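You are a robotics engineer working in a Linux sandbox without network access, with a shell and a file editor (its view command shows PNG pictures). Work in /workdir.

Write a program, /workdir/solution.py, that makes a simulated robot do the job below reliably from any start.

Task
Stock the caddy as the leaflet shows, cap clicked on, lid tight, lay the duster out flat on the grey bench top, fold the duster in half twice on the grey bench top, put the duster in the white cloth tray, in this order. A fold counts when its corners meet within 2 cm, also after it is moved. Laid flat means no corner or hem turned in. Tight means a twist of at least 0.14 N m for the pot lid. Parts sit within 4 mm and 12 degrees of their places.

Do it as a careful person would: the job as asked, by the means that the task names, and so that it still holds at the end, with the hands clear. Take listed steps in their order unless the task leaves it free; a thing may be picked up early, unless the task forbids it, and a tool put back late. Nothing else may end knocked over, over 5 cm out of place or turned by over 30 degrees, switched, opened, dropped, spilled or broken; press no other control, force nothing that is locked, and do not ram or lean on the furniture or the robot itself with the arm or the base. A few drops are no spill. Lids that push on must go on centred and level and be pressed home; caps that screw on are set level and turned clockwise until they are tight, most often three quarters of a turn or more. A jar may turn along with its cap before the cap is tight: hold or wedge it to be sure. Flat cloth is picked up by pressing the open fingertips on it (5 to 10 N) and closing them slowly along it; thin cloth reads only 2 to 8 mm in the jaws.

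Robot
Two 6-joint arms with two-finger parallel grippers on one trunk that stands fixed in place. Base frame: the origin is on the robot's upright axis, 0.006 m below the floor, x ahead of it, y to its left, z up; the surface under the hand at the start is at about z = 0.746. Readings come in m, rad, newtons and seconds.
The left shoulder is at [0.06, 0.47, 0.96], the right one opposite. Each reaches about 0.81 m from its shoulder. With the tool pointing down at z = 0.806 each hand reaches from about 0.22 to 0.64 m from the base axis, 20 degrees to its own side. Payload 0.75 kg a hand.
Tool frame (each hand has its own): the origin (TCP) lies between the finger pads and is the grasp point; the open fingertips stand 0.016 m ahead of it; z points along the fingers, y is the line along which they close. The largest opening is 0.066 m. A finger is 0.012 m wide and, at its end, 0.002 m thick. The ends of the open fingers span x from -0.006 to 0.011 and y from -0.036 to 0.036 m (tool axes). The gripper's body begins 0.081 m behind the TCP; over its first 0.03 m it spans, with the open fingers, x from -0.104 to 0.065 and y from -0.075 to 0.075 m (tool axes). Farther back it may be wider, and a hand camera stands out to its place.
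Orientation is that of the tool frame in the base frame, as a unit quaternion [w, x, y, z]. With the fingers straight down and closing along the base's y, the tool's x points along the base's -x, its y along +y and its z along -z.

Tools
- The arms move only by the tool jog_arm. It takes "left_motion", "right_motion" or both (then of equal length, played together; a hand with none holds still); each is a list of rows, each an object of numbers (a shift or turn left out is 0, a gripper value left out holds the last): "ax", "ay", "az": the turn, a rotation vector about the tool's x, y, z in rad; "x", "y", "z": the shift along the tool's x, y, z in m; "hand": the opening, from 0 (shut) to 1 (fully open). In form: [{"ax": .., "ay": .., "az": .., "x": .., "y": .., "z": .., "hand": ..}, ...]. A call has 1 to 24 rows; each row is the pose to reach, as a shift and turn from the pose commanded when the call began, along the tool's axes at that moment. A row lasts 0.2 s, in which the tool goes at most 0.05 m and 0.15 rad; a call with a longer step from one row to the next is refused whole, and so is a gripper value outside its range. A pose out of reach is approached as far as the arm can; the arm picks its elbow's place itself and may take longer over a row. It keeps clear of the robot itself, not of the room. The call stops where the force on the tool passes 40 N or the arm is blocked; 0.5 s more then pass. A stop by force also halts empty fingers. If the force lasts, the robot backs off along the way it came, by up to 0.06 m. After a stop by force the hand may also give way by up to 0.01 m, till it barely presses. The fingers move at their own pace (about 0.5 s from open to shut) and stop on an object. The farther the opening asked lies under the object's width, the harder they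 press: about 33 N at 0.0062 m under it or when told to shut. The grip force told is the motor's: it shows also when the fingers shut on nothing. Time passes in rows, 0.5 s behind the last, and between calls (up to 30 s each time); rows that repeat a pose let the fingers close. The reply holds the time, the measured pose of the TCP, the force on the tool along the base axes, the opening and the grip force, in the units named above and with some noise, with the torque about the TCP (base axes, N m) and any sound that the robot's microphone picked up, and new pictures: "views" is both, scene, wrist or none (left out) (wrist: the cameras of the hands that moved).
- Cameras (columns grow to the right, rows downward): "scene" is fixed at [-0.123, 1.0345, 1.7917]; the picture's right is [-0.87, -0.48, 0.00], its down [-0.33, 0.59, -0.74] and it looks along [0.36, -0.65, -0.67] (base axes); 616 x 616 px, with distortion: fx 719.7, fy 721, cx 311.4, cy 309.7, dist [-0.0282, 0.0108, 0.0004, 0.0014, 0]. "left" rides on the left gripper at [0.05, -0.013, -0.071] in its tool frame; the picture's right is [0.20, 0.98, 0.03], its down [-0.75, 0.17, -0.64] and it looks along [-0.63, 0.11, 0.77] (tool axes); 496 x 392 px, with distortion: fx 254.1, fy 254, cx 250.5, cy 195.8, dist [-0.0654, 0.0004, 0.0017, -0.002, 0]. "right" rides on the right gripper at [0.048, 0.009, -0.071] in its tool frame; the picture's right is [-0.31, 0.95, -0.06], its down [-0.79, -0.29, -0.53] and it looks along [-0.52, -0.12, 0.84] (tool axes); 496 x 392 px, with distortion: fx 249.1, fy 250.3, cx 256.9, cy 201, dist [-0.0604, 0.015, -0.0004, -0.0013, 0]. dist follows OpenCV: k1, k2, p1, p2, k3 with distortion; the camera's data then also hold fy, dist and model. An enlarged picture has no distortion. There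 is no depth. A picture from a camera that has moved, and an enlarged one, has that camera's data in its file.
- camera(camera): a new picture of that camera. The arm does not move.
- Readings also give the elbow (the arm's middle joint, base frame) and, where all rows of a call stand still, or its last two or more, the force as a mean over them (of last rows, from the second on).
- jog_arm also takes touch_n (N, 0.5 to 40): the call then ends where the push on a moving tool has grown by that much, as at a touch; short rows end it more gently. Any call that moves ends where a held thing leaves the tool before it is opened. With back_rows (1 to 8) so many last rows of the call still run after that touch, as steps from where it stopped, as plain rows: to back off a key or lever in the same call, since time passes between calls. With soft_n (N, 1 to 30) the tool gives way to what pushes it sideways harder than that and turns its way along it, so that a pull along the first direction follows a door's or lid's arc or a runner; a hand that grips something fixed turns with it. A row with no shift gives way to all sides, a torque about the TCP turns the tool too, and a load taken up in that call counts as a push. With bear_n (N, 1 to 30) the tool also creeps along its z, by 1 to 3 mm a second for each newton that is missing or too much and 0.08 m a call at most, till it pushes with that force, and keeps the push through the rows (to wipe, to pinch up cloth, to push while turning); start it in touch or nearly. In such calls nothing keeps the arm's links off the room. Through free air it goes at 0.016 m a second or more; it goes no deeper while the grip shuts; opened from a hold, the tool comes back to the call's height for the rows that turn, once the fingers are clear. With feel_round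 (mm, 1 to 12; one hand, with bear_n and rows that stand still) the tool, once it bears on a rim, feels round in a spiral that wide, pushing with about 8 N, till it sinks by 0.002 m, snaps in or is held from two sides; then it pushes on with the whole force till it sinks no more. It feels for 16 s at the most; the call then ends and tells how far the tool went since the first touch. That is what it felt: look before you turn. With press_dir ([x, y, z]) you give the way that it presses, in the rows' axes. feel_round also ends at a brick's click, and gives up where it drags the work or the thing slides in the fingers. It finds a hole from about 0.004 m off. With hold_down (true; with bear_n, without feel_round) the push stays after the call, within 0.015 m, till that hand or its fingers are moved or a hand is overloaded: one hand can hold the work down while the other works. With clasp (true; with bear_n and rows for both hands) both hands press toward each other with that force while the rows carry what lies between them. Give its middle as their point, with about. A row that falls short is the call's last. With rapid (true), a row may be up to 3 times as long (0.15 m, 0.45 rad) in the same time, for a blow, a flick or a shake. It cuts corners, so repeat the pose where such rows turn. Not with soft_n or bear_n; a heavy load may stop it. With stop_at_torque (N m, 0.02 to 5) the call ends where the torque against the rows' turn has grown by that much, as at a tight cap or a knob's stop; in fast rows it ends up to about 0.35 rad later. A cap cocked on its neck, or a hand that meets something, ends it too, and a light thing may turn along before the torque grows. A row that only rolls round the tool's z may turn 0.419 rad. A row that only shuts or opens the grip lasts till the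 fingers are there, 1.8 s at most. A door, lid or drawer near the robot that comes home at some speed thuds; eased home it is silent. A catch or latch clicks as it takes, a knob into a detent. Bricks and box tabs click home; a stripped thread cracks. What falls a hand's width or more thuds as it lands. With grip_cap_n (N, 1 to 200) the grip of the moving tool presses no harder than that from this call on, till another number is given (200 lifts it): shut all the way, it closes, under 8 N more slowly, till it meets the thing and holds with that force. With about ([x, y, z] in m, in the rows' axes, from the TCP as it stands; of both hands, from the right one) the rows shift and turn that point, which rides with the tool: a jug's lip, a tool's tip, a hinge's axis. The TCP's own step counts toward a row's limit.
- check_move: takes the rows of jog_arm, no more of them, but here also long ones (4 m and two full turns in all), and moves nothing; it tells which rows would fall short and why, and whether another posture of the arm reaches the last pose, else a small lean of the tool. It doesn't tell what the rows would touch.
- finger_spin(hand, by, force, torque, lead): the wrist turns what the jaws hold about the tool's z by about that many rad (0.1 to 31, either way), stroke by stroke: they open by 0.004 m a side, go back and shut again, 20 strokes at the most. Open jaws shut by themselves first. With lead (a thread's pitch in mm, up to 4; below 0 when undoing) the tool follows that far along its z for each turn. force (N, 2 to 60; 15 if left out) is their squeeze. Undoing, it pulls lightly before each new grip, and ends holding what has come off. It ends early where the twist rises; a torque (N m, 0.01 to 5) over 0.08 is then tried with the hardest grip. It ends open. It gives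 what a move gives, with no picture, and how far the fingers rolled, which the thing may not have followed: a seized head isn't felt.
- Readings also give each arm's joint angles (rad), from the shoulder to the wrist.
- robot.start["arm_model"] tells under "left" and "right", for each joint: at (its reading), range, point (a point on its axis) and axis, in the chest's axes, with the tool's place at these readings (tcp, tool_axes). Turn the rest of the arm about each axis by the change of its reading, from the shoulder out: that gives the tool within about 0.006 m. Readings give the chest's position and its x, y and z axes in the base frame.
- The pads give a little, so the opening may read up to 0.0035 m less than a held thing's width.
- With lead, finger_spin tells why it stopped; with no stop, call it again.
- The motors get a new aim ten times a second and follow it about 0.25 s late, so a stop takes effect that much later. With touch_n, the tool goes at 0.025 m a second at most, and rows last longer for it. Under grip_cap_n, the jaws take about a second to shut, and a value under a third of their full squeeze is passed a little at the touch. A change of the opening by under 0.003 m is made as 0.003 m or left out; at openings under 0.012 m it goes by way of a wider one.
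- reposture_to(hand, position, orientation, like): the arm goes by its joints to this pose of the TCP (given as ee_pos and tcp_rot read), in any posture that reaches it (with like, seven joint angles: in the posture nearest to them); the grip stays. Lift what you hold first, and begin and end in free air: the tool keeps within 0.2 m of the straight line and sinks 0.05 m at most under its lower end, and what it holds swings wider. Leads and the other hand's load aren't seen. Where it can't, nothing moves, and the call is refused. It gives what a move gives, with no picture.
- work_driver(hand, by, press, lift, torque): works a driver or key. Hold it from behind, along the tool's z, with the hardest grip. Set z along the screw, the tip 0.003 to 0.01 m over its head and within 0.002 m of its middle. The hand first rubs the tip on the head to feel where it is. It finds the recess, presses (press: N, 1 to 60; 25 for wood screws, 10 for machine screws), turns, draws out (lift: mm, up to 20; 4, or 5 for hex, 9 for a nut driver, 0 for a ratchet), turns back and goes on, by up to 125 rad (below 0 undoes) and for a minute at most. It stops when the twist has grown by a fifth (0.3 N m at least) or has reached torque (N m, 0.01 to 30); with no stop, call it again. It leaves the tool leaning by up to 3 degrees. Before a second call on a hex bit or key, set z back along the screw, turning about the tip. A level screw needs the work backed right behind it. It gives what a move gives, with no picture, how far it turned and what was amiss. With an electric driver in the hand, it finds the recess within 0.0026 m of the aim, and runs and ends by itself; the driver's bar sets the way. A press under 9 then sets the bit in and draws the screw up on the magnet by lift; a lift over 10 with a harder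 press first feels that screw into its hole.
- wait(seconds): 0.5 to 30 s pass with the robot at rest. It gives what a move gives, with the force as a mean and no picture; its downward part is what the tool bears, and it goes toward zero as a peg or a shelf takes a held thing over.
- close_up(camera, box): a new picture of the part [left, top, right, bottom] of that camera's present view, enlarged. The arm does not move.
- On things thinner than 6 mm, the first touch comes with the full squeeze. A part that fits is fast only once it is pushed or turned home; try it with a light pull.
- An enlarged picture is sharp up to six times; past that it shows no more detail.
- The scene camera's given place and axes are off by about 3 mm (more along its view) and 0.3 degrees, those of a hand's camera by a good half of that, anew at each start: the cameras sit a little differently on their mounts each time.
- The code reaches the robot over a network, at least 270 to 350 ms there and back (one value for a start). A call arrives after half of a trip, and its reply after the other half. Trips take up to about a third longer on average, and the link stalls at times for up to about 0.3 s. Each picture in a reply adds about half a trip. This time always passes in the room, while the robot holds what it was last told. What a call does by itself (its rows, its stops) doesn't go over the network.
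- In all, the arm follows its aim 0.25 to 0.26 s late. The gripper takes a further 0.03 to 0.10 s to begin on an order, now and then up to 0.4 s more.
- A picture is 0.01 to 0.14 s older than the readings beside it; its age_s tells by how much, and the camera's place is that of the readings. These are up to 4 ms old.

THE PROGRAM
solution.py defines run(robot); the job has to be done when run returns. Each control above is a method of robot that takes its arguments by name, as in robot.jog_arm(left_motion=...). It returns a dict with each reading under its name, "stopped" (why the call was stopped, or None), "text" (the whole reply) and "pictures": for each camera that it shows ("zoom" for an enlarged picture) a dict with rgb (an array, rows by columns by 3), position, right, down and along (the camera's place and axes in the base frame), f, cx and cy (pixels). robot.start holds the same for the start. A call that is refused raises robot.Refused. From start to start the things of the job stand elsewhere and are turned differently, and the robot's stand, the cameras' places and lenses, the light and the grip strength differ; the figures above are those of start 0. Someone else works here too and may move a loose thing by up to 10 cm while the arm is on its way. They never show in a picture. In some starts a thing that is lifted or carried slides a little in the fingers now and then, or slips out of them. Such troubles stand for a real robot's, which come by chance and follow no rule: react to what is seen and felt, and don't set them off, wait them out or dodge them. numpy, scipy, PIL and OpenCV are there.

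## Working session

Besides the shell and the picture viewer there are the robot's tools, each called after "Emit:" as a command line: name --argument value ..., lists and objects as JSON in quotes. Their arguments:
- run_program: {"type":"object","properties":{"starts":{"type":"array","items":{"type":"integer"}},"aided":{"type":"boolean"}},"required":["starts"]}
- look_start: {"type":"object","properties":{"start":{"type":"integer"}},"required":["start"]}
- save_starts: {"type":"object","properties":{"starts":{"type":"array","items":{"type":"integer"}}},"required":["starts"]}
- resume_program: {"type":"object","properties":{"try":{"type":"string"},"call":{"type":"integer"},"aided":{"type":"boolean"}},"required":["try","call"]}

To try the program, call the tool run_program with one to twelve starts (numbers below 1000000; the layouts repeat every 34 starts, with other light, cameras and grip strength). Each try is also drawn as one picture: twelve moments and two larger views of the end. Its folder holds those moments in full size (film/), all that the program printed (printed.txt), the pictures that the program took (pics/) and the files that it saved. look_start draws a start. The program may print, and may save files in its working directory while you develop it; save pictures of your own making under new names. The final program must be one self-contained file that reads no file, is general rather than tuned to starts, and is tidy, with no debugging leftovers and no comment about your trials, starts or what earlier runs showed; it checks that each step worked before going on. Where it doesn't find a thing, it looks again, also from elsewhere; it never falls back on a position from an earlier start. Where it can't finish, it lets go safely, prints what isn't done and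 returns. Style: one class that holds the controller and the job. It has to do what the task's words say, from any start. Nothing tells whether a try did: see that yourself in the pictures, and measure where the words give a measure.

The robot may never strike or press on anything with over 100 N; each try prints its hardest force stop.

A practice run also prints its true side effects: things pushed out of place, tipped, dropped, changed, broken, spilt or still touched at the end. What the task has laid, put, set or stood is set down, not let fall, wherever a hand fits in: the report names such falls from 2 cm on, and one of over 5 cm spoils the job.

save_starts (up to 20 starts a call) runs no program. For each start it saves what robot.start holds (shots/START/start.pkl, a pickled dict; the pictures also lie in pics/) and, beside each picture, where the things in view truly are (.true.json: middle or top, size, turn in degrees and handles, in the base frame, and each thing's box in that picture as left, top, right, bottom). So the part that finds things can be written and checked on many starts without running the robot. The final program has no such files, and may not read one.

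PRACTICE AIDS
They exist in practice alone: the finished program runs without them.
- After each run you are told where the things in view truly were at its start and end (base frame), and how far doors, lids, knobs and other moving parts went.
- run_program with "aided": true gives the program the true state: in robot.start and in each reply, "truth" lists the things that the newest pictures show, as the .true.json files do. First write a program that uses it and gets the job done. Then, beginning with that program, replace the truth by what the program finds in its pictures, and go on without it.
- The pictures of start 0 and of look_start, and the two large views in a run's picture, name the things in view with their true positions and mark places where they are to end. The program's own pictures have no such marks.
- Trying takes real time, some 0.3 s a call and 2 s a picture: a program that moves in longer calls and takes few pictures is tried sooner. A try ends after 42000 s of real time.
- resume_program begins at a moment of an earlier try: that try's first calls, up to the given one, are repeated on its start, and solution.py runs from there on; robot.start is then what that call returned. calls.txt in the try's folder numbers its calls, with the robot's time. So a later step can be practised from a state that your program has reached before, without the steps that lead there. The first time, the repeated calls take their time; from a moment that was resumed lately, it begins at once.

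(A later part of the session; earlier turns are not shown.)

```bash
cd /workdir && export PYTHONPATH=$PYTHONPATH:. && python dev/show.py swivel ruck_sides raise_rucks find_ruck finger_covered ease clearance rim_corners; python tmp/t9.py 2>&1 | tail -30
```

```text
    def swivel(self, rim):
        """Slide and turn the duster with both hands, as far toward the place for its next fold as they allow."""
        frame = self.frame_of(rim, self.place["duster"][:3, 0] if self.folds else max(np.diff(rim_box(rim), axis=0), key=length))
        goal = self.folding_place(frame[:3, 3])
        if not self.folds:
            goal = goal @ pose(about_z(np.copysign(np.pi / 2, frame[:3, 0] @ goal[:3, 1])), 0)
        for part, apart in itertools.product((1.0, 0.6, 0.3), (0.11, 0.09)):
            end = pose(between(frame, goal, part)[:3, :3], goal[:3, 3])
            moves, way = [between(frame, end, half) @ inverse(frame) for half in (0.5, 1.0)], np.sign(frame[1, 0] + goal[1, 0]) * EX
            pair = self.pair_up({hand: self.stances(hand, carry(frame, -apart * SENSE[hand] * way), ANY_WAY, moves) for hand in HANDS})
            if pair:
                self.note('SWIVEL', part, apart)  #D
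                self.take_aim(pair[1], rim)
                self.place["duster"] = end
                return self.rub(pair[1], frame, end, 0.03, 3.0)
        raise RuntimeError("the duster is out of reach")
    def ruck_sides(self, rim):
        """Raise a ruck near each near corner; gives the corners, the stances and how each hand's camera sees them shifted."""
        corners = self.corners_of(rim, -1)
        middle = between(*corners.values(), 0.5)

        def keeps_to_its_half(hand, tips):
            return (SENSE[hand] * carry(inverse(middle) @ tips, hand_points(OPENING) - TIPS)[:, 1]).max() < -0.008

        pair = self.pair_up({hand: [option for option in self.stances(hand, carry(corner, [0.13, 0.014 * SENSE[hand], 0]), corner[:3, 0])
                                    if keeps_to_its_half(hand, option[1][0])] for hand, corner in corners.items()})
        if not pair:
            raise RuntimeError("the duster's sides are out of reach")
        stances = self.take_aim(pair[1], rim)
        self.raise_rucks(stances, corners, 0.022 - 0.004 * self.folds)
        return corners, stances, {hand: tips @ inverse(pair[1][hand]) for hand, tips in stances.items()}
    def raise_rucks(self, stances, corners, slack):
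        """Push up a ruck in each side of the duster; the fingertips stay on it."""
        outward = {hand: -corners[hand][:3, 0] for hand in stances}
        self.touch_down(self.raised(stances, 0.0, outward, OPENING / 2), OPENING)
        self.stroke(stances, OPENING - slack * np.r_[0, 0, np.linspace(0, 1, 5), 1], 4.5, outward)
    def find_ruck(self, hand, corner):
        """Where the duster's side stands highest off the bench: how far from a corner, how far inward and how high."""
        along, heights = np.arange(0.04, 0.17, 0.0005), np.arange(-0.015, 0.035, 0.0005)
        view, grid = self.look(hand), carry(corner, along[:, None, None] * EX + np.outer(heights, UP))
        lit = sample(tint(view, "cloth") * view["hsv"][..., 1:].prod(2), project(view, grid))
        cloth = lit > 0.2 * lit.max()
        if cloth.any(1).mean() < 0.5:
            raise RuntimeError("the duster is not where it was")
        along, edge = along[cloth.any(1)], heights[cloth.argmax(1)][cloth.any(1)]
        foot = np.max([slope * along + np.percentile(edge - slope * along, 5) for slope in np.linspace(-0.2, 0.2, 21)], 0)
        room = ndimage.gaussian_filter1d(ndimage.minimum_filter1d(edge - foot, 13), 4)
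        best, eye = (room * (np.abs(along - 0.1) < 0.04)).argmax(), carry(inverse(corner), view["eye"])
        im = (sample(view['image'], project(view, grid)) * 150).clip(0, 255).astype(np.uint8)[cloth.any(1)]; im[range(len(along)), ((foot + room + .015) / .0005).astype(int).clip(0, 99)] = (0, 0, 255); im[best, ::4] = (255, 0, 0); cv2.imwrite(f'fit_{self.n:03d}_ruck.jpg', cv2.resize(im.transpose(1, 0, 2)[::-1, :, ::-1], None, fx=2, fy=2))  #D
        self.note('   ruck', hand, along[best], foot[best], room[best], self.own())  #D
        return along[best], foot[best] * abs(eye[1]) / (eye[2] - foot[best]), room[best]
    def finger_covered(self, hand):
        """Whether cloth lies on the tip of a hand's lower finger."""
        spots = [(0.002, -SENSE[hand] * self.width(hand) / 2, -back) for back in np.arange(0.0, 0.009, 0.001)]
        view = self.look(hand)
        self.note('   covered', hand, sample(tint(view, "cloth"), project(view, carry(self.tips(hand), spots)))); self.draw(view, lambda eye: [(np.array(spots),)], self.tips(hand), 'tip')  #D
        return sample(tint(view, "cloth"), project(view, carry(self.tips(hand), spots))).mean() > 0.5
    def ease(self, hand, tool, width, skip, load=None, rises=(0.02, 0.045, 0.075), least=0.0005):
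        """How good a pose is that is reached from above: the more, the better; None if it won't do."""
        q = self.posture(hand, tool)
        if joint_room(q) < -0.07 or carry(tool, hand_points(width))[:, 2].min() < self.level - 0.003:
            return None
        way = [q] + [self.posture(hand, shifted(tool, rise * UP)) for rise in rises]
        room = min(map(joint_room, way))
        gap = min(self.clearance(hand, p, width, (*skip, "bench", "duster"), load) for p in way)
        if gap < least or room < -0.07 or np.abs(way[-1] - q).max() > 0.8:
            return None
        return (min(gap, 0.015) * 50 + min(room, 0.2) + 15 * min(room, 0.0) - 0.08 * (abs(q[3]) + abs(q[5]))
                - 2 * max(0.0, 0.95 - q[2]))
    def clearance(self, hand, q, width=OPENING, skip=(), load=None):
        """How near an arm and its load come to the robot's platform, the bench and the things on it."""
        tool = self.tool(hand, q)
        points = carry(tool, hand_points(width))
        told = np.vstack([points, carry(forward(hand, q), hand_points(width))])
        platform = np.maximum(told[:, 0] - PLATFORM_EDGE, told[:, 2] - PLATFORM_TOP).min()
        load = load or self.held[hand]
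        if load:
            points = np.vstack([points, carry(tool @ load[1], body_points(load[0]))])
            skip = (*skip, load[0])
        forearm = self.arm_spine(hand, q)[8:14]
        girth = np.r_[np.zeros(len(points)), np.full(len(forearm), 0.04)]
        points = np.vstack([points, forearm[:, :3]])
        gaps = [distance_to(name, frame, points) for name, frame in self.place.items() if name not in skip]
        if "bench" not in skip:
            gaps.append(points[:, 2] - self.level)
        return min((np.min(gaps, 0) - girth).min(), platform)
def rim_corners(rim):
    """The corners of a cloth's rim: tip, the ways of the rim before and after it, how square it is."""
    def spot(offset):
        return np.roll(rim, -offset, 0)

    def opening(before, after):
        return np.arctan2(np.cross(after, before)[:, 2], (after * before).sum(1)) % (2 * np.pi)

    sharp = opening(spot(-9) - rim, spot(9) - rim) + opening(spot(-20) - rim, spot(20) - rim)
    before, after = unit(spot(-32) - spot(-4)), unit(spot(32) - spot(4))
    crooked = np.max([length(np.cross(spot(way * offset) - spot(way * 4), side))
                      for way, side in ((-1, before), (1, after)) for offset in range(0, 32, 4)], 0)
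    square = np.exp(-((opening(before, after) - np.pi / 2) / 0.35) ** 2 - (crooked / 0.007) ** 2)
    tips = np.flatnonzero((sharp == ndimage.minimum_filter1d(sharp, 25, mode="wrap")) & (sharp < 5.2))
    return [(rim[i], before[i], after[i], square[i]) for i in tips]
126_start110 1 3 [659 1247.4] grips -1 [0.49 0.03] [ 0.24 -0.06] [0, 3] False 0.91 [ 0.44 -0.17] {'leaflet': 126, 'caddy': 86}
126_start110 2 0 [684 1294.6] grips 1 [ 0.61 -0.3 ] [0.5  0.03] [15, 0] False 0.99 [ 0.44 -0.17] {'leaflet': 121, 'caddy': 82}
126_start112 1 3 [499 964.5] grips -1 [ 0.53 -0.06] [ 0.35 -0.03] [0, 3] False 0.32 [ 0.42 -0.01] {'leaflet': 153, 'caddy': 297}
129_start126 1 0 [453 836.8] grips -1 [ 0.28 -0.21] [ 0.55 -0.19] [0, 4] False 0.93 [ 0.42 -0.02] {'leaflet': 240, 'caddy': 488}
129_start127 1 0 [445 830.3] grips -1 [0.49 0.13] [0.22 0.08] [5, 0] False 0.86 [ 0.44 -0.07] {'leaflet': 182, 'caddy': 137}
129_start129 1 0 [448 847.6] grips -1 [0.54 0.16] [0.28 0.2 ] [4, 0] False 0.89 [0.42 0.02] {'leaflet': 141, 'caddy': 156}
129_start135 1 0 [489 923.7] grips -1 [0.53 0.16] [0.28 0.18] [5, 0] False 0.88 [0.42 0.01] {'leaflet': 142, 'caddy': 155}
129_start137 1 0 [455 826.9] grips -1 [0.53 0.21] [0.27 0.2 ] [6, 0] False 0.86 [0.42 0.04] {'leaflet': 113, 'caddy': 50}
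133_start138 2 0 [563 1035.1] grips -1 [0.59 0.12] [0.24 0.15] [2, 0] False 1.02 [ 0.41 -0.02] {'leaflet': 65, 'caddy': 99}
133_start138 2 1 [572 1053.0] grips -1 [ 0.22 -0.13] [ 0.57 -0.15] [0, 4] False 1.0 [ 0.41 -0.02] {'leaflet': 154, 'caddy': 363}
133_start138 8 0 [779 1441.3] grips -1 [ 0.27 -0.2 ] [ 0.53 -0.19] [0, 4] False 0.99 [ 0.41 -0.02] {'leaflet': 213, 'caddy': 413}
133_start138 9 0 [809 1498.1] grips -1 [ 0.27 -0.19] [ 0.53 -0.2 ] [0, 4] False 0.96 [ 0.41 -0.02] {'leaflet': 218, 'caddy': 419}
133_start139 3 0 [523 979.2] grips -1 [ 0.28 -0.23] [ 0.55 -0.24] [0, 5] False 1.02 [ 0.42 -0.05] {'leaflet': 316, 'caddy': 509}
133_start139 4 0 [553 1038.5] grips -1 [ 0.28 -0.22] [ 0.55 -0.23] [0, 5] False 1.01 [ 0.42 -0.05] {'leaflet': 309, 'caddy': 502}
133_start139 5 0 [583 1097.8] grips -1 [ 0.28 -0.23] [ 0.55 -0.23] [0, 5] False 1.01 [ 0.42 -0.05] {'leaflet': 306, 'caddy': 499}
133_start139 7 0 [643 1216.4] grips -1 [ 0.28 -0.22] [ 0.55 -0.23] [0, 5] False 1.01 [ 0.42 -0.05] {'leaflet': 306, 'caddy': 499}
133_start143 3 0 [526 1053.1] grips -1 [ 0.27 -0.23] [ 0.53 -0.19] [0, 4] False 0.93 [ 0.44 -0.08] {'leaflet': 144, 'caddy': 376}
133_start147 1 0 [481 922.6] grips -1 [0.53 0.2 ] [0.27 0.22] [4, 0] False 0.89 [0.41 0.05] {'leaflet': 99, 'caddy': 90}
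133_start147 3 0 [537 1029.5] grips -1 [0.53 0.23] [0.27 0.23] [5, 0] False 1.0 [0.41 0.05] {'leaflet': 105, 'caddy': 69}
133_start167 1 0 [501 958.6] grips -1 [0.53 0.21] [0.27 0.25] [5, 0] False 0.87 [0.44 0.1 ] {'leaflet': 148, 'caddy': 224}
140_start148 2 0 [458 844.4] grips -1 [0.51 0.22] [0.25 0.18] [6, 0] False 0.98 [0.42 0.04] {'leaflet': 144, 'caddy': 124}
140_start149 1 0 [445 822.1] grips -1 [0.5  0.19] [0.22 0.2 ] [5, 0] False 0.9 [0.41 0.07] {'leaflet': 155, 'caddy': 159}
140_start150 3 0 [861 1538.6] grips -1 [0.6  0.15] [0.25 0.15] [4, 0] False 1.01 [0.42 0.02] {'leaflet': 32, 'caddy': 131}
140_start150 5 0 [921 1652.5] grips -1 [ 0.29 -0.15] [ 0.56 -0.15] [0, 4] False 0.98 [0.42 0.02] {'leaflet': 176, 'caddy': 426}
140_start154 1 0 [468 875.3] grips -1 [0.6  0.18] [0.34 0.22] [1, 0] False 0.91 [0.47 0.04] {'leaflet': 145, 'caddy': 113}
140_start154 2 0 [492 919.6] grips -1 [0.61 0.18] [0.35 0.22] [1, 0] False 0.97 [0.47 0.04] {'leaflet': 133, 'caddy': 109}
140_start154 3 0 [524 983.2] grips -1 [0.65 0.07] [0.31 0.16] [0, 0] False 0.98 [0.47 0.04] {'leaflet': 88, 'caddy': 208}
140_start154 3 1 [533 1001.6] grips -1 [0.64 0.08] [0.3  0.13] [0, 1] False 0.94 [0.47 0.04] {'leaflet': 97, 'caddy': 205}
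140_start154 3 2 [542 1020.5] grips -1 [0.63 0.08] [0.28 0.11] [0, 2] False 0.93 [0.47 0.04] {'leaflet': 110, 'caddy': 201}
140_start154 6 0 [638 1217.1] grips -1 [0.62 0.19] [0.35 0.23] [1, 0] False 1.0 [0.47 0.04] {'leaflet': 129, 'caddy': 98}
```

```bash
cd /workdir && export PYTHONPATH=$PYTHONPATH:. && cat tmp/looks.py; cat tmp/tuck2.py; cat dev/ed.py; cat tmp/y4.py; cat tmp/z7.py; grep -c SWIVEL runs/1[234]*/notes.txt | grep -v ':0' | head -60
```

```text
# top-down montage of the looks at the duster in an unaided run
from dev.util import *
run=sys.argv[1];lo,hi=(int(a) for a in (sys.argv[2:4] or (0,30)))
fs=sorted(glob.glob(f'runs/{run}/pics/*.png'),key=lambda f:int(f.split('/')[-1].split('_')[0]));num=lambda f:int(f.split('/')[-1].split('_')[0])
def ld(f):
    p=json.load(open(f[:-3]+'json'));p['rgb']=cv2.imread(f)[...,::-1];return make_view(p,camera_pose(p),np.full(3,155.))
ims=[]
for a,b in zip(fs,fs[1:]):
    if a.endswith('left.png') and b.endswith('right.png') and num(b)==num(a)+1 and num(a)>300:
        va,vb=ld(a),ld(b)
        if min(va['eye'][2],vb['eye'][2])<1.05: continue
        im=np.hstack([topdown(v,[.44,0,.745],.26,.0019)[:270,:270] for v in (va,)]);cv2.putText(im,str(num(a)),(3,14),0,.5,(255,0,0));ims.append(im)
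print(len(ims));ims=ims[lo:hi];ims+=[ims[0]*0]*(-len(ims)%7)
cv2.imwrite('tmp/o.png',np.vstack([np.hstack(ims[i:i+7]) for i in range(0,len(ims),7)]))
import glob,re,sys,numpy as np,collections
def short(o):
    o=np.array(o,float)[:,:2];d=lambda a,b:np.linalg.norm(o[a%4]-o[b%4]);nom=[357,272,357,272]
    s=[nom[i]-d(i,i+1) for i in range(4)];dg=[449-d(i,i+2) for i in range(4)]
    return s,dg
for d in sorted(sum((glob.glob(f'runs/{g}') for g in sys.argv[1:]),[])):
    try:T=open(d+'/notes.txt').read().split('\n')
    except: continue
    out=[];prev=None;held=None;hems=[];grips=[]
    for l in T:
        m=re.search(r'(\[\[.*?\]\])',l)
        if '] hem ' in l: hems.append([float(x) for x in re.findall(r'-?\d+\.\d*(?:e-?\d+)?',l.split('hem')[1])])
        if '] grips ' in l: grips.append(([float(x) for x in re.findall(r'-?\d+\.\d*',l.split('grips')[1])],l.endswith('True')))
        if '] cloth area' in l and m:
            o=np.array(eval(m[1]));a=float(l.split('area')[1].split()[0])
            if held is not None and grips and prev is not None:
                g=np.array(grips[-1][0][:4]).reshape(2,2)*1000;e=[np.linalg.norm(prev[:,:2]-p,axis=1) for p in g]
                H=sorted(hems,reverse=True);h=H[len(grips)-1] if len(grips)<=len(H) else H[0]
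                out.append(f"{''.join(f'{x.argmin()}'+('*' if x.min()>17 else '') for x in e)}({h[3]:.1f},{h[6]:.1f}){'' if len(grips)==1 else f'#{len(grips)}:{H[0][0]-h[0]:.1f}'}>{a*100:.0f}".replace('0.','.'))
            prev=o;held=None;hems=[];grips=[]
        if 'SNAP hanging' in l and m: held=1
    if len(out)>=4: print(d[5:],' '.join(out[:14]))
def sub(f,a,b,n=1):
    f='/workdir/src/'+f if '/' not in f else f
    s=open(f).read();assert a in s,(f,a);open(f,'w').write(s.replace(a,b,n))
def put(f,name,text):
    """replace the function or method `name` by text"""
    import re
    f='/workdir/src/'+f if '/' not in f else f
    s=open(f).read();m=re.search(r'^( *)(@staticmethod\n *)?def '+name+r'\(',s,re.M);assert m,(f,name)
    e=re.compile(r'\n+(?= {0,%d}\S)'%len(m[1])).search(s,m.end())
    open(f,'w').write(s[:m.start()]+text.strip('\n')+(s[e.start():] if e else '\n'))
def experiment(j):
    V['limit']=5000
    if j.seated:
        S=list(j.steps());j.steps=lambda:S[-3 if j.site is not None else -4:]
        j.mark=lambda n,m=j.mark:(j.__dict__.pop('steps',0),j.__dict__.pop('mark',0),m(n))
    j.work()
STATE='/workdir/runs/140_start154/state_667_seen.pkl'
def experiment(j):
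    V.update(next_variant())
    rim=j.see_duster()
    for hand in V.get('hands',HANDS[::-1]):
        try: j.untuck(rim,hand,1)
        except RuntimeError as e: j.note('ERR',e);j.recover()
        rim=j.see_duster();j.note('SQUARE',j.lies_square(rim,0),bluntness(rim,rim_box(rim)))
runs/125_start86/notes.txt:1
runs/126_start103/notes.txt:1
runs/126_start111/notes.txt:1
runs/126_start113/notes.txt:1
runs/128_start114/notes.txt:1
runs/128_start117/notes.txt:1
runs/128_start118/notes.txt:1
runs/128_start119/notes.txt:1
runs/128_start120/notes.txt:1
runs/128_start122/notes.txt:1
runs/128_start123/notes.txt:1
runs/128_start125/notes.txt:1
runs/129_start126/notes.txt:1
runs/129_start127/notes.txt:1
runs/129_start129/notes.txt:1
runs/129_start130/notes.txt:1
runs/129_start131/notes.txt:1
runs/129_start132/notes.txt:1
runs/129_start134/notes.txt:1
runs/129_start135/notes.txt:1
runs/129_start155/notes.txt:1
runs/133_start136/notes.txt:1
runs/133_start139/notes.txt:1
runs/133_start140/notes.txt:1
runs/133_start141/notes.txt:1
runs/133_start142/notes.txt:1
runs/133_start143/notes.txt:1
runs/133_start147/notes.txt:1
runs/133_start167/notes.txt:2
runs/133_start189/notes.txt:1
runs/134_start138/notes.txt:7
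runs/140_start148/notes.txt:2
runs/140_start149/notes.txt:1
runs/140_start150/notes.txt:1
runs/140_start151/notes.txt:1
runs/140_start152/notes.txt:1
runs/140_start153/notes.txt:1
runs/140_start156/notes.txt:1
runs/140_start157/notes.txt:1
runs/140_start158/notes.txt:1
runs/140_start180/notes.txt:1
```

```bash
cd /workdir && export PYTHONPATH=$PYTHONPATH:. && python tmp/looks.py 142_start209 0 14; python tmp/tuck2.py '126_*' '129_*' '133_*' '140_*'; for r in 133_start167 140_start148 134_start138; do echo $r; grep -E 'SWIVEL|cloth area|LAY' runs/$r/notes.txt | cut -c1-150 | head -24; done
```

```text
38
126_start104 01(.8,.0)>76 01(.8,.4)>95 01(.8,.8)>96 01(.9,.8)>96
129_start127 01(.8,.1)>85 01(.8,.2)#2:1.3>92 30(.8,.8)>102 23(.8,.9)>101
129_start134 0*1(.8,.2)>84 0*1(.6,.8)>93 23(.9,.9)>98 01(.8,.9)>100 01(.8,.9)>100
129_start137 01(.6,.1)>86 2*3(.9,.8)#2:1.0>76 0*1*(.5,.1)>79 0*1(.8,.4)>88 2*3*(.0,.0)>81 0*1(.8,.3)>88 0*1(.8,.6)>88 0*1(.6,.8)>90 12(.8,.8)>82 12(.7,.9)>99 01(.5,.6)>97 12(.8,.9)>89 01(.8,.6)#2:.1>98 12(.8,.8)>100
133_start138 01(.7,.1)>84 30(.8,.8)>101 12(.9,.8)>101 01(.9,.9)>100 23(.8,.8)>101 30(.7,.9)>100 30(.9,.6)>100 23(.8,.4)>98 23(.6,.8)#2:.2>95 23(.5,.8)#2:1.7>94 01*(.9,.0)#2:1.6>94 2*3(.7,.7)>98 23(.2,.8)#2:.8>97 01*(.8,.0)#2:2.5>97
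133_start139 01(.8,.1)>84 2*3*(.8,.7)>87 01(.7,.5)>100 01(.9,.7)#2:.1>100 01(.9,.9)#2:.5>100 23*(.9,.3)#2:1.4>99 01(.9,.5)>100 01(.7,.8)#2:.0>101
133_start140 0*1(.6,.0)>84 2*3(.9,.9)>92 01(.8,.8)>96 23(.8,.8)>99
133_start143 30(.8,.9)>100 23(.9,.8)>87 23(.8,.8)>92 01*(.7,.7)#2:.3>101
133_start147 01(.6,.2)>88 01(.9,.7)#2:.2>98 23(.9,.9)>100 12(.9,.8)#2:.1>100 23(.8,.9)>100 01(.8,.8)>99
140_start150 01(.5,.4)>77 01(.7,.2)>81 30(.8,.8)>100 30(.8,.7)#2:.6>98 23(.6,.8)>97 23(.3,.8)#2:1.1>98 30(.8,.9)>100 30(.8,.9)>99 01(.9,.4)>100 23(.6,.7)>97 01*(.9,.0)#2:1.4>96 01(.8,.2)#2:1.2>98 01(.9,.5)#2:.8>102
140_start154 01(.2,.2)>90 01(.9,.7)#2:1.2>96 12*(.8,.6)#2:1.0>97 2*3(.4,.9)#3:2.5>87 30(.9,.9)>98 01(.6,.8)>99 01(.8,.7)#2:1.0>98 01(.9,.7)>98 01(.9,.7)>98 12*(.8,.1)>88 01(.8,.3)>90 01(.9,.6)>97 2*3*(.1,.0)>90 01*(.9,.0)>93
133_start167
[452 857.8] cloth area 0.3 sides [167. 173. 197. 181.] dent 42 | (0.3, 62) [[398, 33, 1], [393, -84, 1], [551, -21, 1], [510, 87, 1]] ('GAP', [124, 17
[461 878.8] cloth area 0.538 sides [311. 211. 224. 245.] dent 33 | (0.53, 35) [[354, 264, 1], [335, 4, 6], [556, 4, 1], [542, 174, 1]] ('GAP', [208, 2
[470 899.0] cloth area 0.606 sides [234. 223. 246. 314.] dent 25 | (0.6, 36) [[326, 262, 1], [310, -27, 1], [556, 5, 1], [542, 174, 1]] 
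[490 935.9] LAY 0.354 False
[501 958.6] cloth area 0.869 sides [348. 247. 313. 266.] dent 16 | (0.86, 38) [[270, 250, 4], [243, -78, 1], [456, -104, 1], [532, 216, 1]] 
[520 993.4] LAY 0.272 True
[530 1013.0] cloth area 0.987 sides [354. 271. 354. 272.] dent 7 | (0.98, 11) [[290, 288, 4], [272, -58, 5], [538, -79, 1], [562, 274, 1]] 
[583 1113.9] cloth area 0.504 sides [358. 140. 359. 135.] dent 6 | (0.5, 12) [[526, 271, 3], [502, -77, 3], [507, -79, 1], [528, 275, 1]] ('GAP', [4, 
[583 1113.9] SWIVEL 0.6 0.11
[593 1135.1] cloth area 0.502 sides [355. 138. 351. 139.] dent 5 | (0.51, 10) [[369, 230, 2], [603, -21, 3], [608, -20, 1], [365, 232, 1]] ('GAP', [4,
[593 1135.1] SWIVEL 1.0 0.11
[603 1156.0] cloth area 0.508 sides [359. 139. 356. 138.] dent 5 | (0.51, 10) [[281, 150, 2], [623, 82, 3], [626, 87, 1], [277, 149, 1]] ('GAP', [4, 6
[661 1280.8] cloth area 0.261 sides [177. 143. 176. 147.] dent 11 | (0.26, 20) [[577, 94, 6], [573, 89, 3], [576, 90, 1], [580, 91, 6]] ('GAP', [4, 3,
[666 1289.3] cloth area 0.259 sides [177. 143. 176. 145.] dent 13 | (0.26, 20) [[577, 94, 6], [573, 89, 3], [576, 90, 1], [580, 91, 6]] ('GAP', [4, 3,
[675 1308.8] cloth area 0.267 sides [180. 147. 181. 143.] dent 13 | (0.26, 19) [[458, 140, 6], [459, 134, 2], [460, 136, 1], [462, 140, 7]] ('GAP', [4
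[684 1330.8] cloth area 0.27 sides [187. 148. 177. 143.] dent 11 | (0.26, 19) [[315, 57, 6], [322, 59, 2], [319, 60, 1], [315, 60, 7]] ('GAP', [3, 3, 
[697 1360.6] cloth area 0.239 sides [176. 134. 170. 136.] dent 4 | (0.26, 28) [[556, -176, 13], [557, -180, 7], [556, -178, 5], [551, -184, 13]] ('GAP
140_start148
[379 688.2] cloth area 0.272 sides [177. 137. 219. 160.] dent 34 | (0.27, 66) [[376, 16, 6], [414, -95, 1], [536, 16, 1], [463, 81, 1]] ('GAP', [108, 
[388 709.3] cloth area 0.433 sides [246. 215. 174. 224.] dent 20 | (0.43, 41) [[337, 194, 2], [358, -40, 13], [543, 32, 1], [536, 141, 1]] ('GAP', [20
[397 728.9] cloth area 0.553 sides [276. 237. 193. 230.] dent 17 | (0.55, 34) [[317, 172, 1], [312, -105, 1], [530, 15, 2], [535, 141, 1]] ('GAP', [22
[413 755.3] LAY 0.272 False
[423 774.5] cloth area 0.945 sides [336. 274. 358. 259.] dent 10 | (0.94, 16) [[283, 206, 1], [279, -124, 3], [548, -115, 1], [518, 238, 1]] 
[437 799.2] LAY 0.354 True
[448 822.4] cloth area 0.988 sides [358. 274. 346. 274.] dent 9 | (0.98, 11) [[601, 94, 1], [263, 134, 3], [226, -133, 3], [578, -177, 1]] 
[448 822.4] SWIVEL 1.0 0.11
[458 844.4] cloth area 0.977 sides [354. 272. 344. 275.] dent 9 | (0.97, 11) [[563, -116, 1], [514, 222, 3], [250, 188, 3], [302, -163, 1]] 
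[472 867.9] LAY 0.272 True
[486 896.0] cloth area 0.991 sides [355. 274. 355. 270.] dent 7 | (0.96, 11) [[540, -144, 4], [536, 206, 2], [269, 215, 2], [266, -139, 1]] 
[537 990.4] cloth area 0.511 sides [360. 136. 360. 140.] dent 7 | (0.51, 12) [[516, -144, 2], [504, 203, 4], [502, 207, 5], [506, -148, 7]] ('GAP', [1
[537 990.4] SWIVEL 1.0 0.11
[548 1014.9] cloth area 0.511 sides [361. 136. 360. 140.] dent 5 | (0.51, 12) [[620, 51, 2], [272, 87, 4], [267, 85, 5], [621, 44, 6]] ('GAP', [8, 5, 
[614 1144.0] cloth area 0.266 sides [180. 143. 176. 148.] dent 8 | (0.26, 21) [[574, 62, 2], [579, 58, 19], [581, 58, 7], [574, 56, 5]] ('GAP', [6, 12
[619 1152.5] cloth area 0.267 sides [181. 145. 177. 146.] dent 9 | (0.26, 21) [[574, 62, 2], [579, 58, 19], [581, 58, 7], [574, 56, 5]] ('GAP', [6, 12
[629 1175.1] cloth area 0.26 sides [177. 143. 181. 141.] dent 7 | (0.26, 21) [[319, 16, 2], [317, 22, 17], [316, 24, 7], [323, 20, 4]] ('GAP', [6, 10,
[654 1227.7] cloth area 0.252 sides [177. 137. 176. 142.] dent 6 | (0.26, 27) [[509, -269, 6], [500, -278, 18], [511, -265, 11], [514, -270, 8]] ('GAP
[668 1252.5] cloth area 0.251 sides [177. 137. 174. 141.] dent 6 | (0.26, 26) [[508, -270, 6], [500, -277, 15], [511, -265, 11], [513, -270, 8]] ('GAP
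134_start138
[566 1037.4] cloth area 1.01 sides [355. 274. 358. 277.] dent 4 | (1.0, 8) [[214, -117, 4], [567, -151, 5], [596, 120, 1], [241, 156, 2]] 
[566 1037.4] SWIVEL 1.0 0.11
[576 1058.0] cloth area 1.001 sides [353. 272. 358. 275.] dent 4 | (0.99, 8) [[265, 156, 4], [274, -198, 3], [545, -195, 1], [539, 161, 2]] 
[576 1058.0] SWIVEL 1.0 0.11
[586 1080.5] cloth area 1.001 sides [355. 273. 358. 272.] dent 4 | (0.99, 9) [[579, 149, 4], [234, 70, 3], [293, -196, 1], [638, -115, 2]] 
[586 1080.5] SWIVEL 1.0 0.11
[596 1101.1] cloth area 0.998 sides [349. 276. 358. 273.] dent 6 | (0.99, 9) [[288, 171, 4], [255, -178, 4], [525, -209, 1], [557, 147, 1]] 
[596 1101.1] SWIVEL 1.0 0.11
[606 1122.7] cloth area 0.985 sides [350. 274. 354. 272.] dent 7 | (0.98, 10) [[233, -113, 4], [576, -190, 4], [640, 70, 1], [292, 148, 1]] 
[606 1122.7] SWIVEL 1.0 0.11
[616 1142.5] cloth area 1.0 sides [353. 273. 357. 275.] dent 5 | (0.99, 9) [[269, 155, 4], [277, -198, 4], [546, -198, 1], [542, 159, 1]] 
[616 1142.5] SWIVEL 1.0 0.11
[626 1164.9] cloth area 1.003 sides [355. 273. 359. 274.] dent 4 | (0.99, 8) [[582, 149, 4], [236, 79, 4], [287, -187, 1], [635, -117, 2]] 
[626 1164.9] SWIVEL 1.0 0.11
[636 1185.9] cloth area 0.991 sides [348. 274. 355. 275.] dent 6 | (0.98, 10) [[300, 175, 4], [252, -173, 4], [514, -215, 1], [565, 136, 1]] 
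```

View /workdir/tmp/o.png

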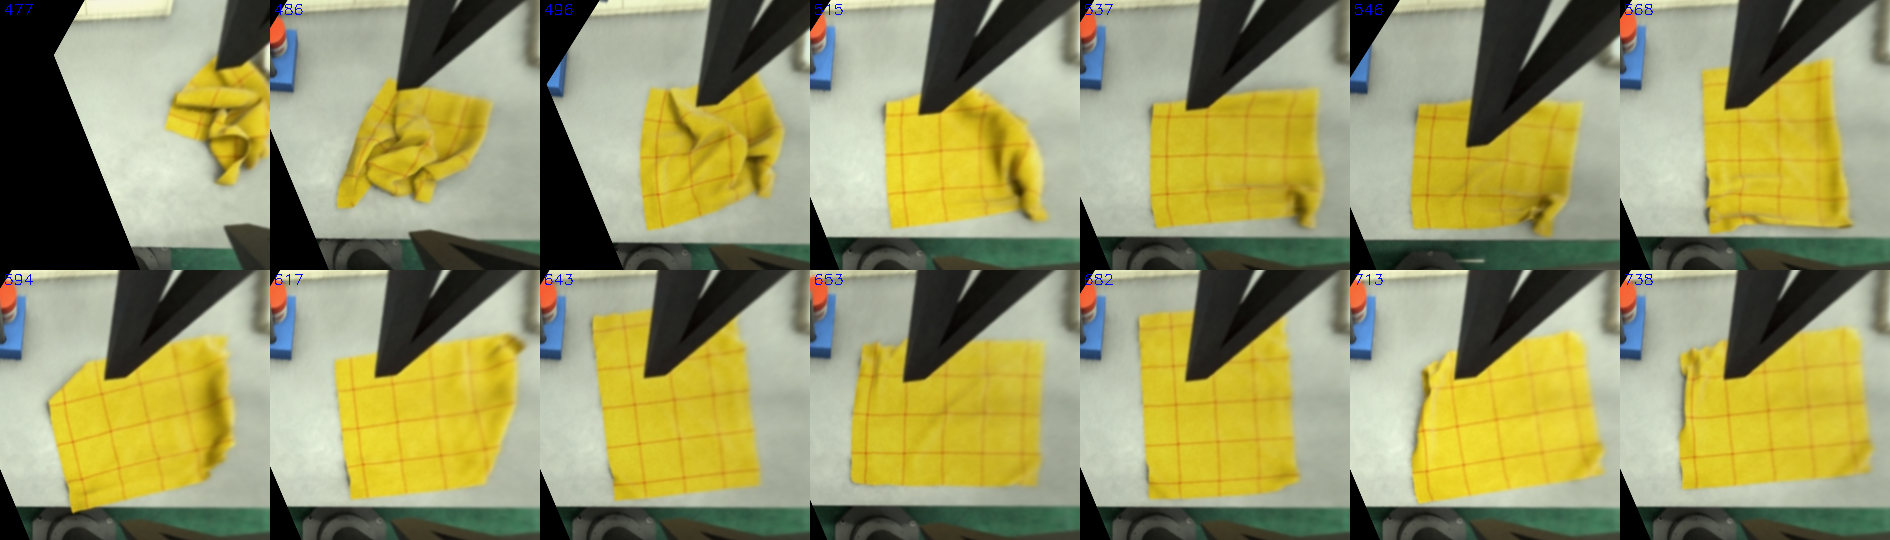

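```bash
cd /workdir && export PYTHONPATH=$PYTHONPATH:. && rm -rf src_bak_146 && cp -r src src_bak_146 && python - <<'E'
from dev.ed import *
import re
s=open('src/70_cloth.py').read()
a=s.index('    def untuck(');b=s.index('    def take_side(')
open('src/70_cloth.py','w').write(s[:a]+s[b:])
sub('10_head.py','''UNROLLING = np.array([(*spot, 0.05, -0.3, 0.68, 0.0) for spot in [
    (0.08, 0.028, 0.004), (0.04, 0.028, 0.004), (0.01, 0.024, 0.004), (-0.02, 0.012, 0.004)]])
''','')
E
python build.py - ; cat > tmp/u1.py <<'E'
from dev.util import *
import time
D=pickle.load(open('tmp/unreach.pkl','rb'))
for d,n,rim,cs in D:
    j=Dev.__new__(Dev);j.__dict__.update(pickle.load(open(f'{d}/state_{n}_seen.pkl','rb')));j.note=lambda *a:0
    if ring_area(rim)<.7*DUSTER_AREA: continue
    def room(rim): return min(j.bench_margin(rim).min()+0.012,*(distance_to(k,p,rim).min() for k,p in j.place.items() if k!='duster'))
    mid=rim_box(rim).mean(0);t=time.time()
    moves=[shifted(hinge(about_z(yaw),mid),[x,y,0]) for yaw in np.arange(-3,4)*.25 for x in np.arange(-2,3)*.03 for y in np.arange(-4,5)*.035]
    moves=sorted((m for m in moves if room(carry(m,rim[::8]))>0.015),key=lambda m:length(carry(m,rim)-rim).mean())
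    k=0;out=[]
    for m in moves:
        k+=1
        if j.hem_grips(carry(m,rim),*[(carry(m,c[0]),m[:3,:3]@c[1],m[:3,:3]@c[2],c[3]) for c in cs]):
            out.append(f'{k}:({bearing(m[:,0]):.2f} {np.round((carry(m,mid)-mid)[:2]*1e3)})')
            if len(out)==4: break
    print(d[5:],n,np.round(cs[0][0][:2],2),np.round(cs[1][0][:2],2),len(moves),*out,round(time.time()-t))
E
python tmp/u1.py
```

```text
UNKNOWN in_tool
unused: {'work'} set()
126_start102 496 [ 0.28 -0.16] [ 0.62 -0.11] 22 6:(-0.25 [30. 35.]) 12:(-0.25 [30. 70.]) 18:(-0.75 [30.  0.]) 2
126_start106 401 [ 0.39 -0.29] [ 0.62 -0.15] 98 86:(-0.50 [  0. 105.]) 89:(-0.50 [-30. 105.]) 98:(-0.50 [-30. 140.]) 10
126_start110 629 [0.51 0.01] [ 0.25 -0.06] 62 21:(0.00 [ 0. 70.]) 31:(-0.25 [-30.  70.]) 45:(0.00 [  0. 105.]) 48:(-0.25 [  0. 105.]) 7
126_start110 639 [0.47 0.01] [ 0.23 -0.11] 59 18:(0.00 [30. 70.]) 20:(-0.25 [ 0. 70.]) 38:(0.00 [ 30. 105.]) 40:(-0.25 [  0. 105.]) 7
126_start110 649 [ 0.59 -0.27] [ 0.42 -0.  ] 56 11
126_start110 659 [0.49 0.03] [ 0.24 -0.06] 47 13:(0.00 [ 0. 70.]) 18:(-0.25 [ 0. 70.]) 21:(-0.25 [-30.  70.]) 35:(0.00 [  0. 105.]) 6
126_start110 684 [ 0.62 -0.3 ] [0.5  0.03] 36 7
129_start126 453 [ 0.28 -0.2 ] [ 0.55 -0.19] 33 5:(-0.25 [30.  0.]) 8:(-0.25 [30. 35.]) 13:(0.00 [ 0. 70.]) 14:(-0.25 [60. 35.]) 2
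129_start127 445 [0.49 0.13] [0.22 0.08] 50 1:(0.00 [30.  0.]) 2:(0.00 [ 30. -35.]) 3:(0.00 [30. 35.]) 4:(-0.25 [30.  0.]) 1
129_start129 448 [0.54 0.16] [0.28 0.2 ] 54 5:(0.25 [30.  0.]) 8:(0.25 [ 30. -35.]) 12:(0.25 [60.  0.]) 16:(0.00 [  0. -70.]) 2
129_start135 489 [0.53 0.16] [0.27 0.18] 108 4:(0.00 [  0. -35.]) 7:(0.00 [-30. -35.]) 12:(0.25 [30.  0.]) 15:(0.25 [  0. -35.]) 2
129_start137 455 [0.53 0.21] [0.27 0.2 ] 30 7:(0.25 [30.  0.]) 10:(0.25 [ 30. -35.]) 13:(0.25 [60.  0.]) 17:(0.25 [ 60. -35.]) 2
133_start138 563 [0.59 0.12] [0.24 0.15] 13 2:(0.00 [ 30. -35.]) 4:(0.25 [30.  0.]) 7:(0.25 [ 30. -35.]) 10:(0.25 [ 30. -70.]) 1
133_start138 572 [ 0.22 -0.13] [ 0.57 -0.15] 15 1:(0.00 [30.  0.]) 3:(0.00 [30. 35.]) 4:(-0.25 [30.  0.]) 6:(-0.25 [30. 35.]) 1
133_start138 779 [ 0.27 -0.2 ] [ 0.53 -0.19] 47 13:(-0.25 [30. 35.]) 17:(0.00 [ 0. 70.]) 18:(-0.25 [60. 35.]) 20:(0.00 [30. 70.]) 3
133_start138 809 [ 0.27 -0.19] [ 0.53 -0.2 ] 51 13:(-0.25 [30. 35.]) 18:(0.00 [ 0. 70.]) 19:(-0.25 [60. 35.]) 20:(0.00 [-30.  70.]) 3
133_start139 523 [ 0.28 -0.23] [ 0.54 -0.24] 78 11:(-0.25 [30.  0.]) 16:(-0.25 [ 0. 35.]) 19:(-0.25 [30. 35.]) 26:(0.00 [-30.  70.]) 4
133_start139 553 [ 0.28 -0.22] [ 0.55 -0.23] 80 11:(-0.25 [30.  0.]) 16:(-0.25 [ 0. 35.]) 19:(-0.25 [30. 35.]) 26:(0.00 [-30.  70.]) 4
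133_start139 583 [ 0.28 -0.22] [ 0.55 -0.23] 79 11:(-0.25 [30.  0.]) 16:(-0.25 [ 0. 35.]) 19:(-0.25 [30. 35.]) 26:(0.00 [-30.  70.]) 4
133_start139 643 [ 0.28 -0.22] [ 0.55 -0.23] 75 11:(-0.25 [30.  0.]) 16:(-0.25 [ 0. 35.]) 19:(-0.25 [30. 35.]) 23:(0.00 [ 0. 70.]) 3
133_start143 526 [ 0.27 -0.23] [ 0.53 -0.19] 27 10:(-0.25 [60. 35.]) 18:(-0.25 [60. 70.]) 22:(0.00 [ 30. 105.]) 27:(0.00 [ 30. 140.]) 4
133_start147 481 [0.53 0.2 ] [0.27 0.22] 27 13:(0.25 [60.  0.]) 22:(0.50 [60.  0.]) 24:(0.50 [60. 35.]) 25:(0.50 [ 60. -35.]) 4
133_start147 537 [0.53 0.23] [0.27 0.23] 20 19:(0.50 [60.  0.]) 20:(0.50 [ 60. -35.]) 3
133_start167 501 [0.53 0.21] [0.27 0.25] 34 17:(0.50 [60.  0.]) 6
140_start148 458 [0.51 0.22] [0.25 0.18] 47 3:(0.00 [  0. -35.]) 6:(0.00 [ 30. -35.]) 11:(0.25 [30. 35.]) 15:(0.25 [60.  0.]) 2
140_start149 445 [0.49 0.19] [0.22 0.2 ] 18 5:(0.25 [60.  0.]) 3
140_start150 861 [0.6  0.15] [0.25 0.15] 0 0
140_start150 921 [ 0.3  -0.15] [ 0.56 -0.14] 12 3:(0.00 [ 0. 35.]) 4:(-0.25 [0. 0.]) 8:(-0.25 [ 0. 35.]) 11:(-0.25 [ 0. 70.]) 2
140_start154 468 [0.6  0.18] [0.33 0.22] 47 11:(0.25 [ 30. -35.]) 21:(0.25 [ 60. -35.]) 29:(0.50 [60.  0.]) 34:(0.50 [60. 35.]) 3
140_start154 492 [0.61 0.18] [0.35 0.22] 45 27:(0.50 [60.  0.]) 30:(0.50 [60. 35.]) 38:(0.75 [60.  0.]) 41:(0.75 [ 60. -35.]) 4
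140_start154 524 [0.65 0.07] [0.31 0.16] 25 2
140_start154 533 [0.64 0.08] [0.29 0.13] 27 3
140_start154 542 [0.63 0.09] [0.28 0.11] 20 2
140_start154 638 [0.61 0.2 ] [0.35 0.23] 42 11:(0.25 [ 30. -35.]) 28:(0.50 [60.  0.]) 31:(0.50 [60. 35.]) 32:(0.50 [ 60. -35.]) 3
```

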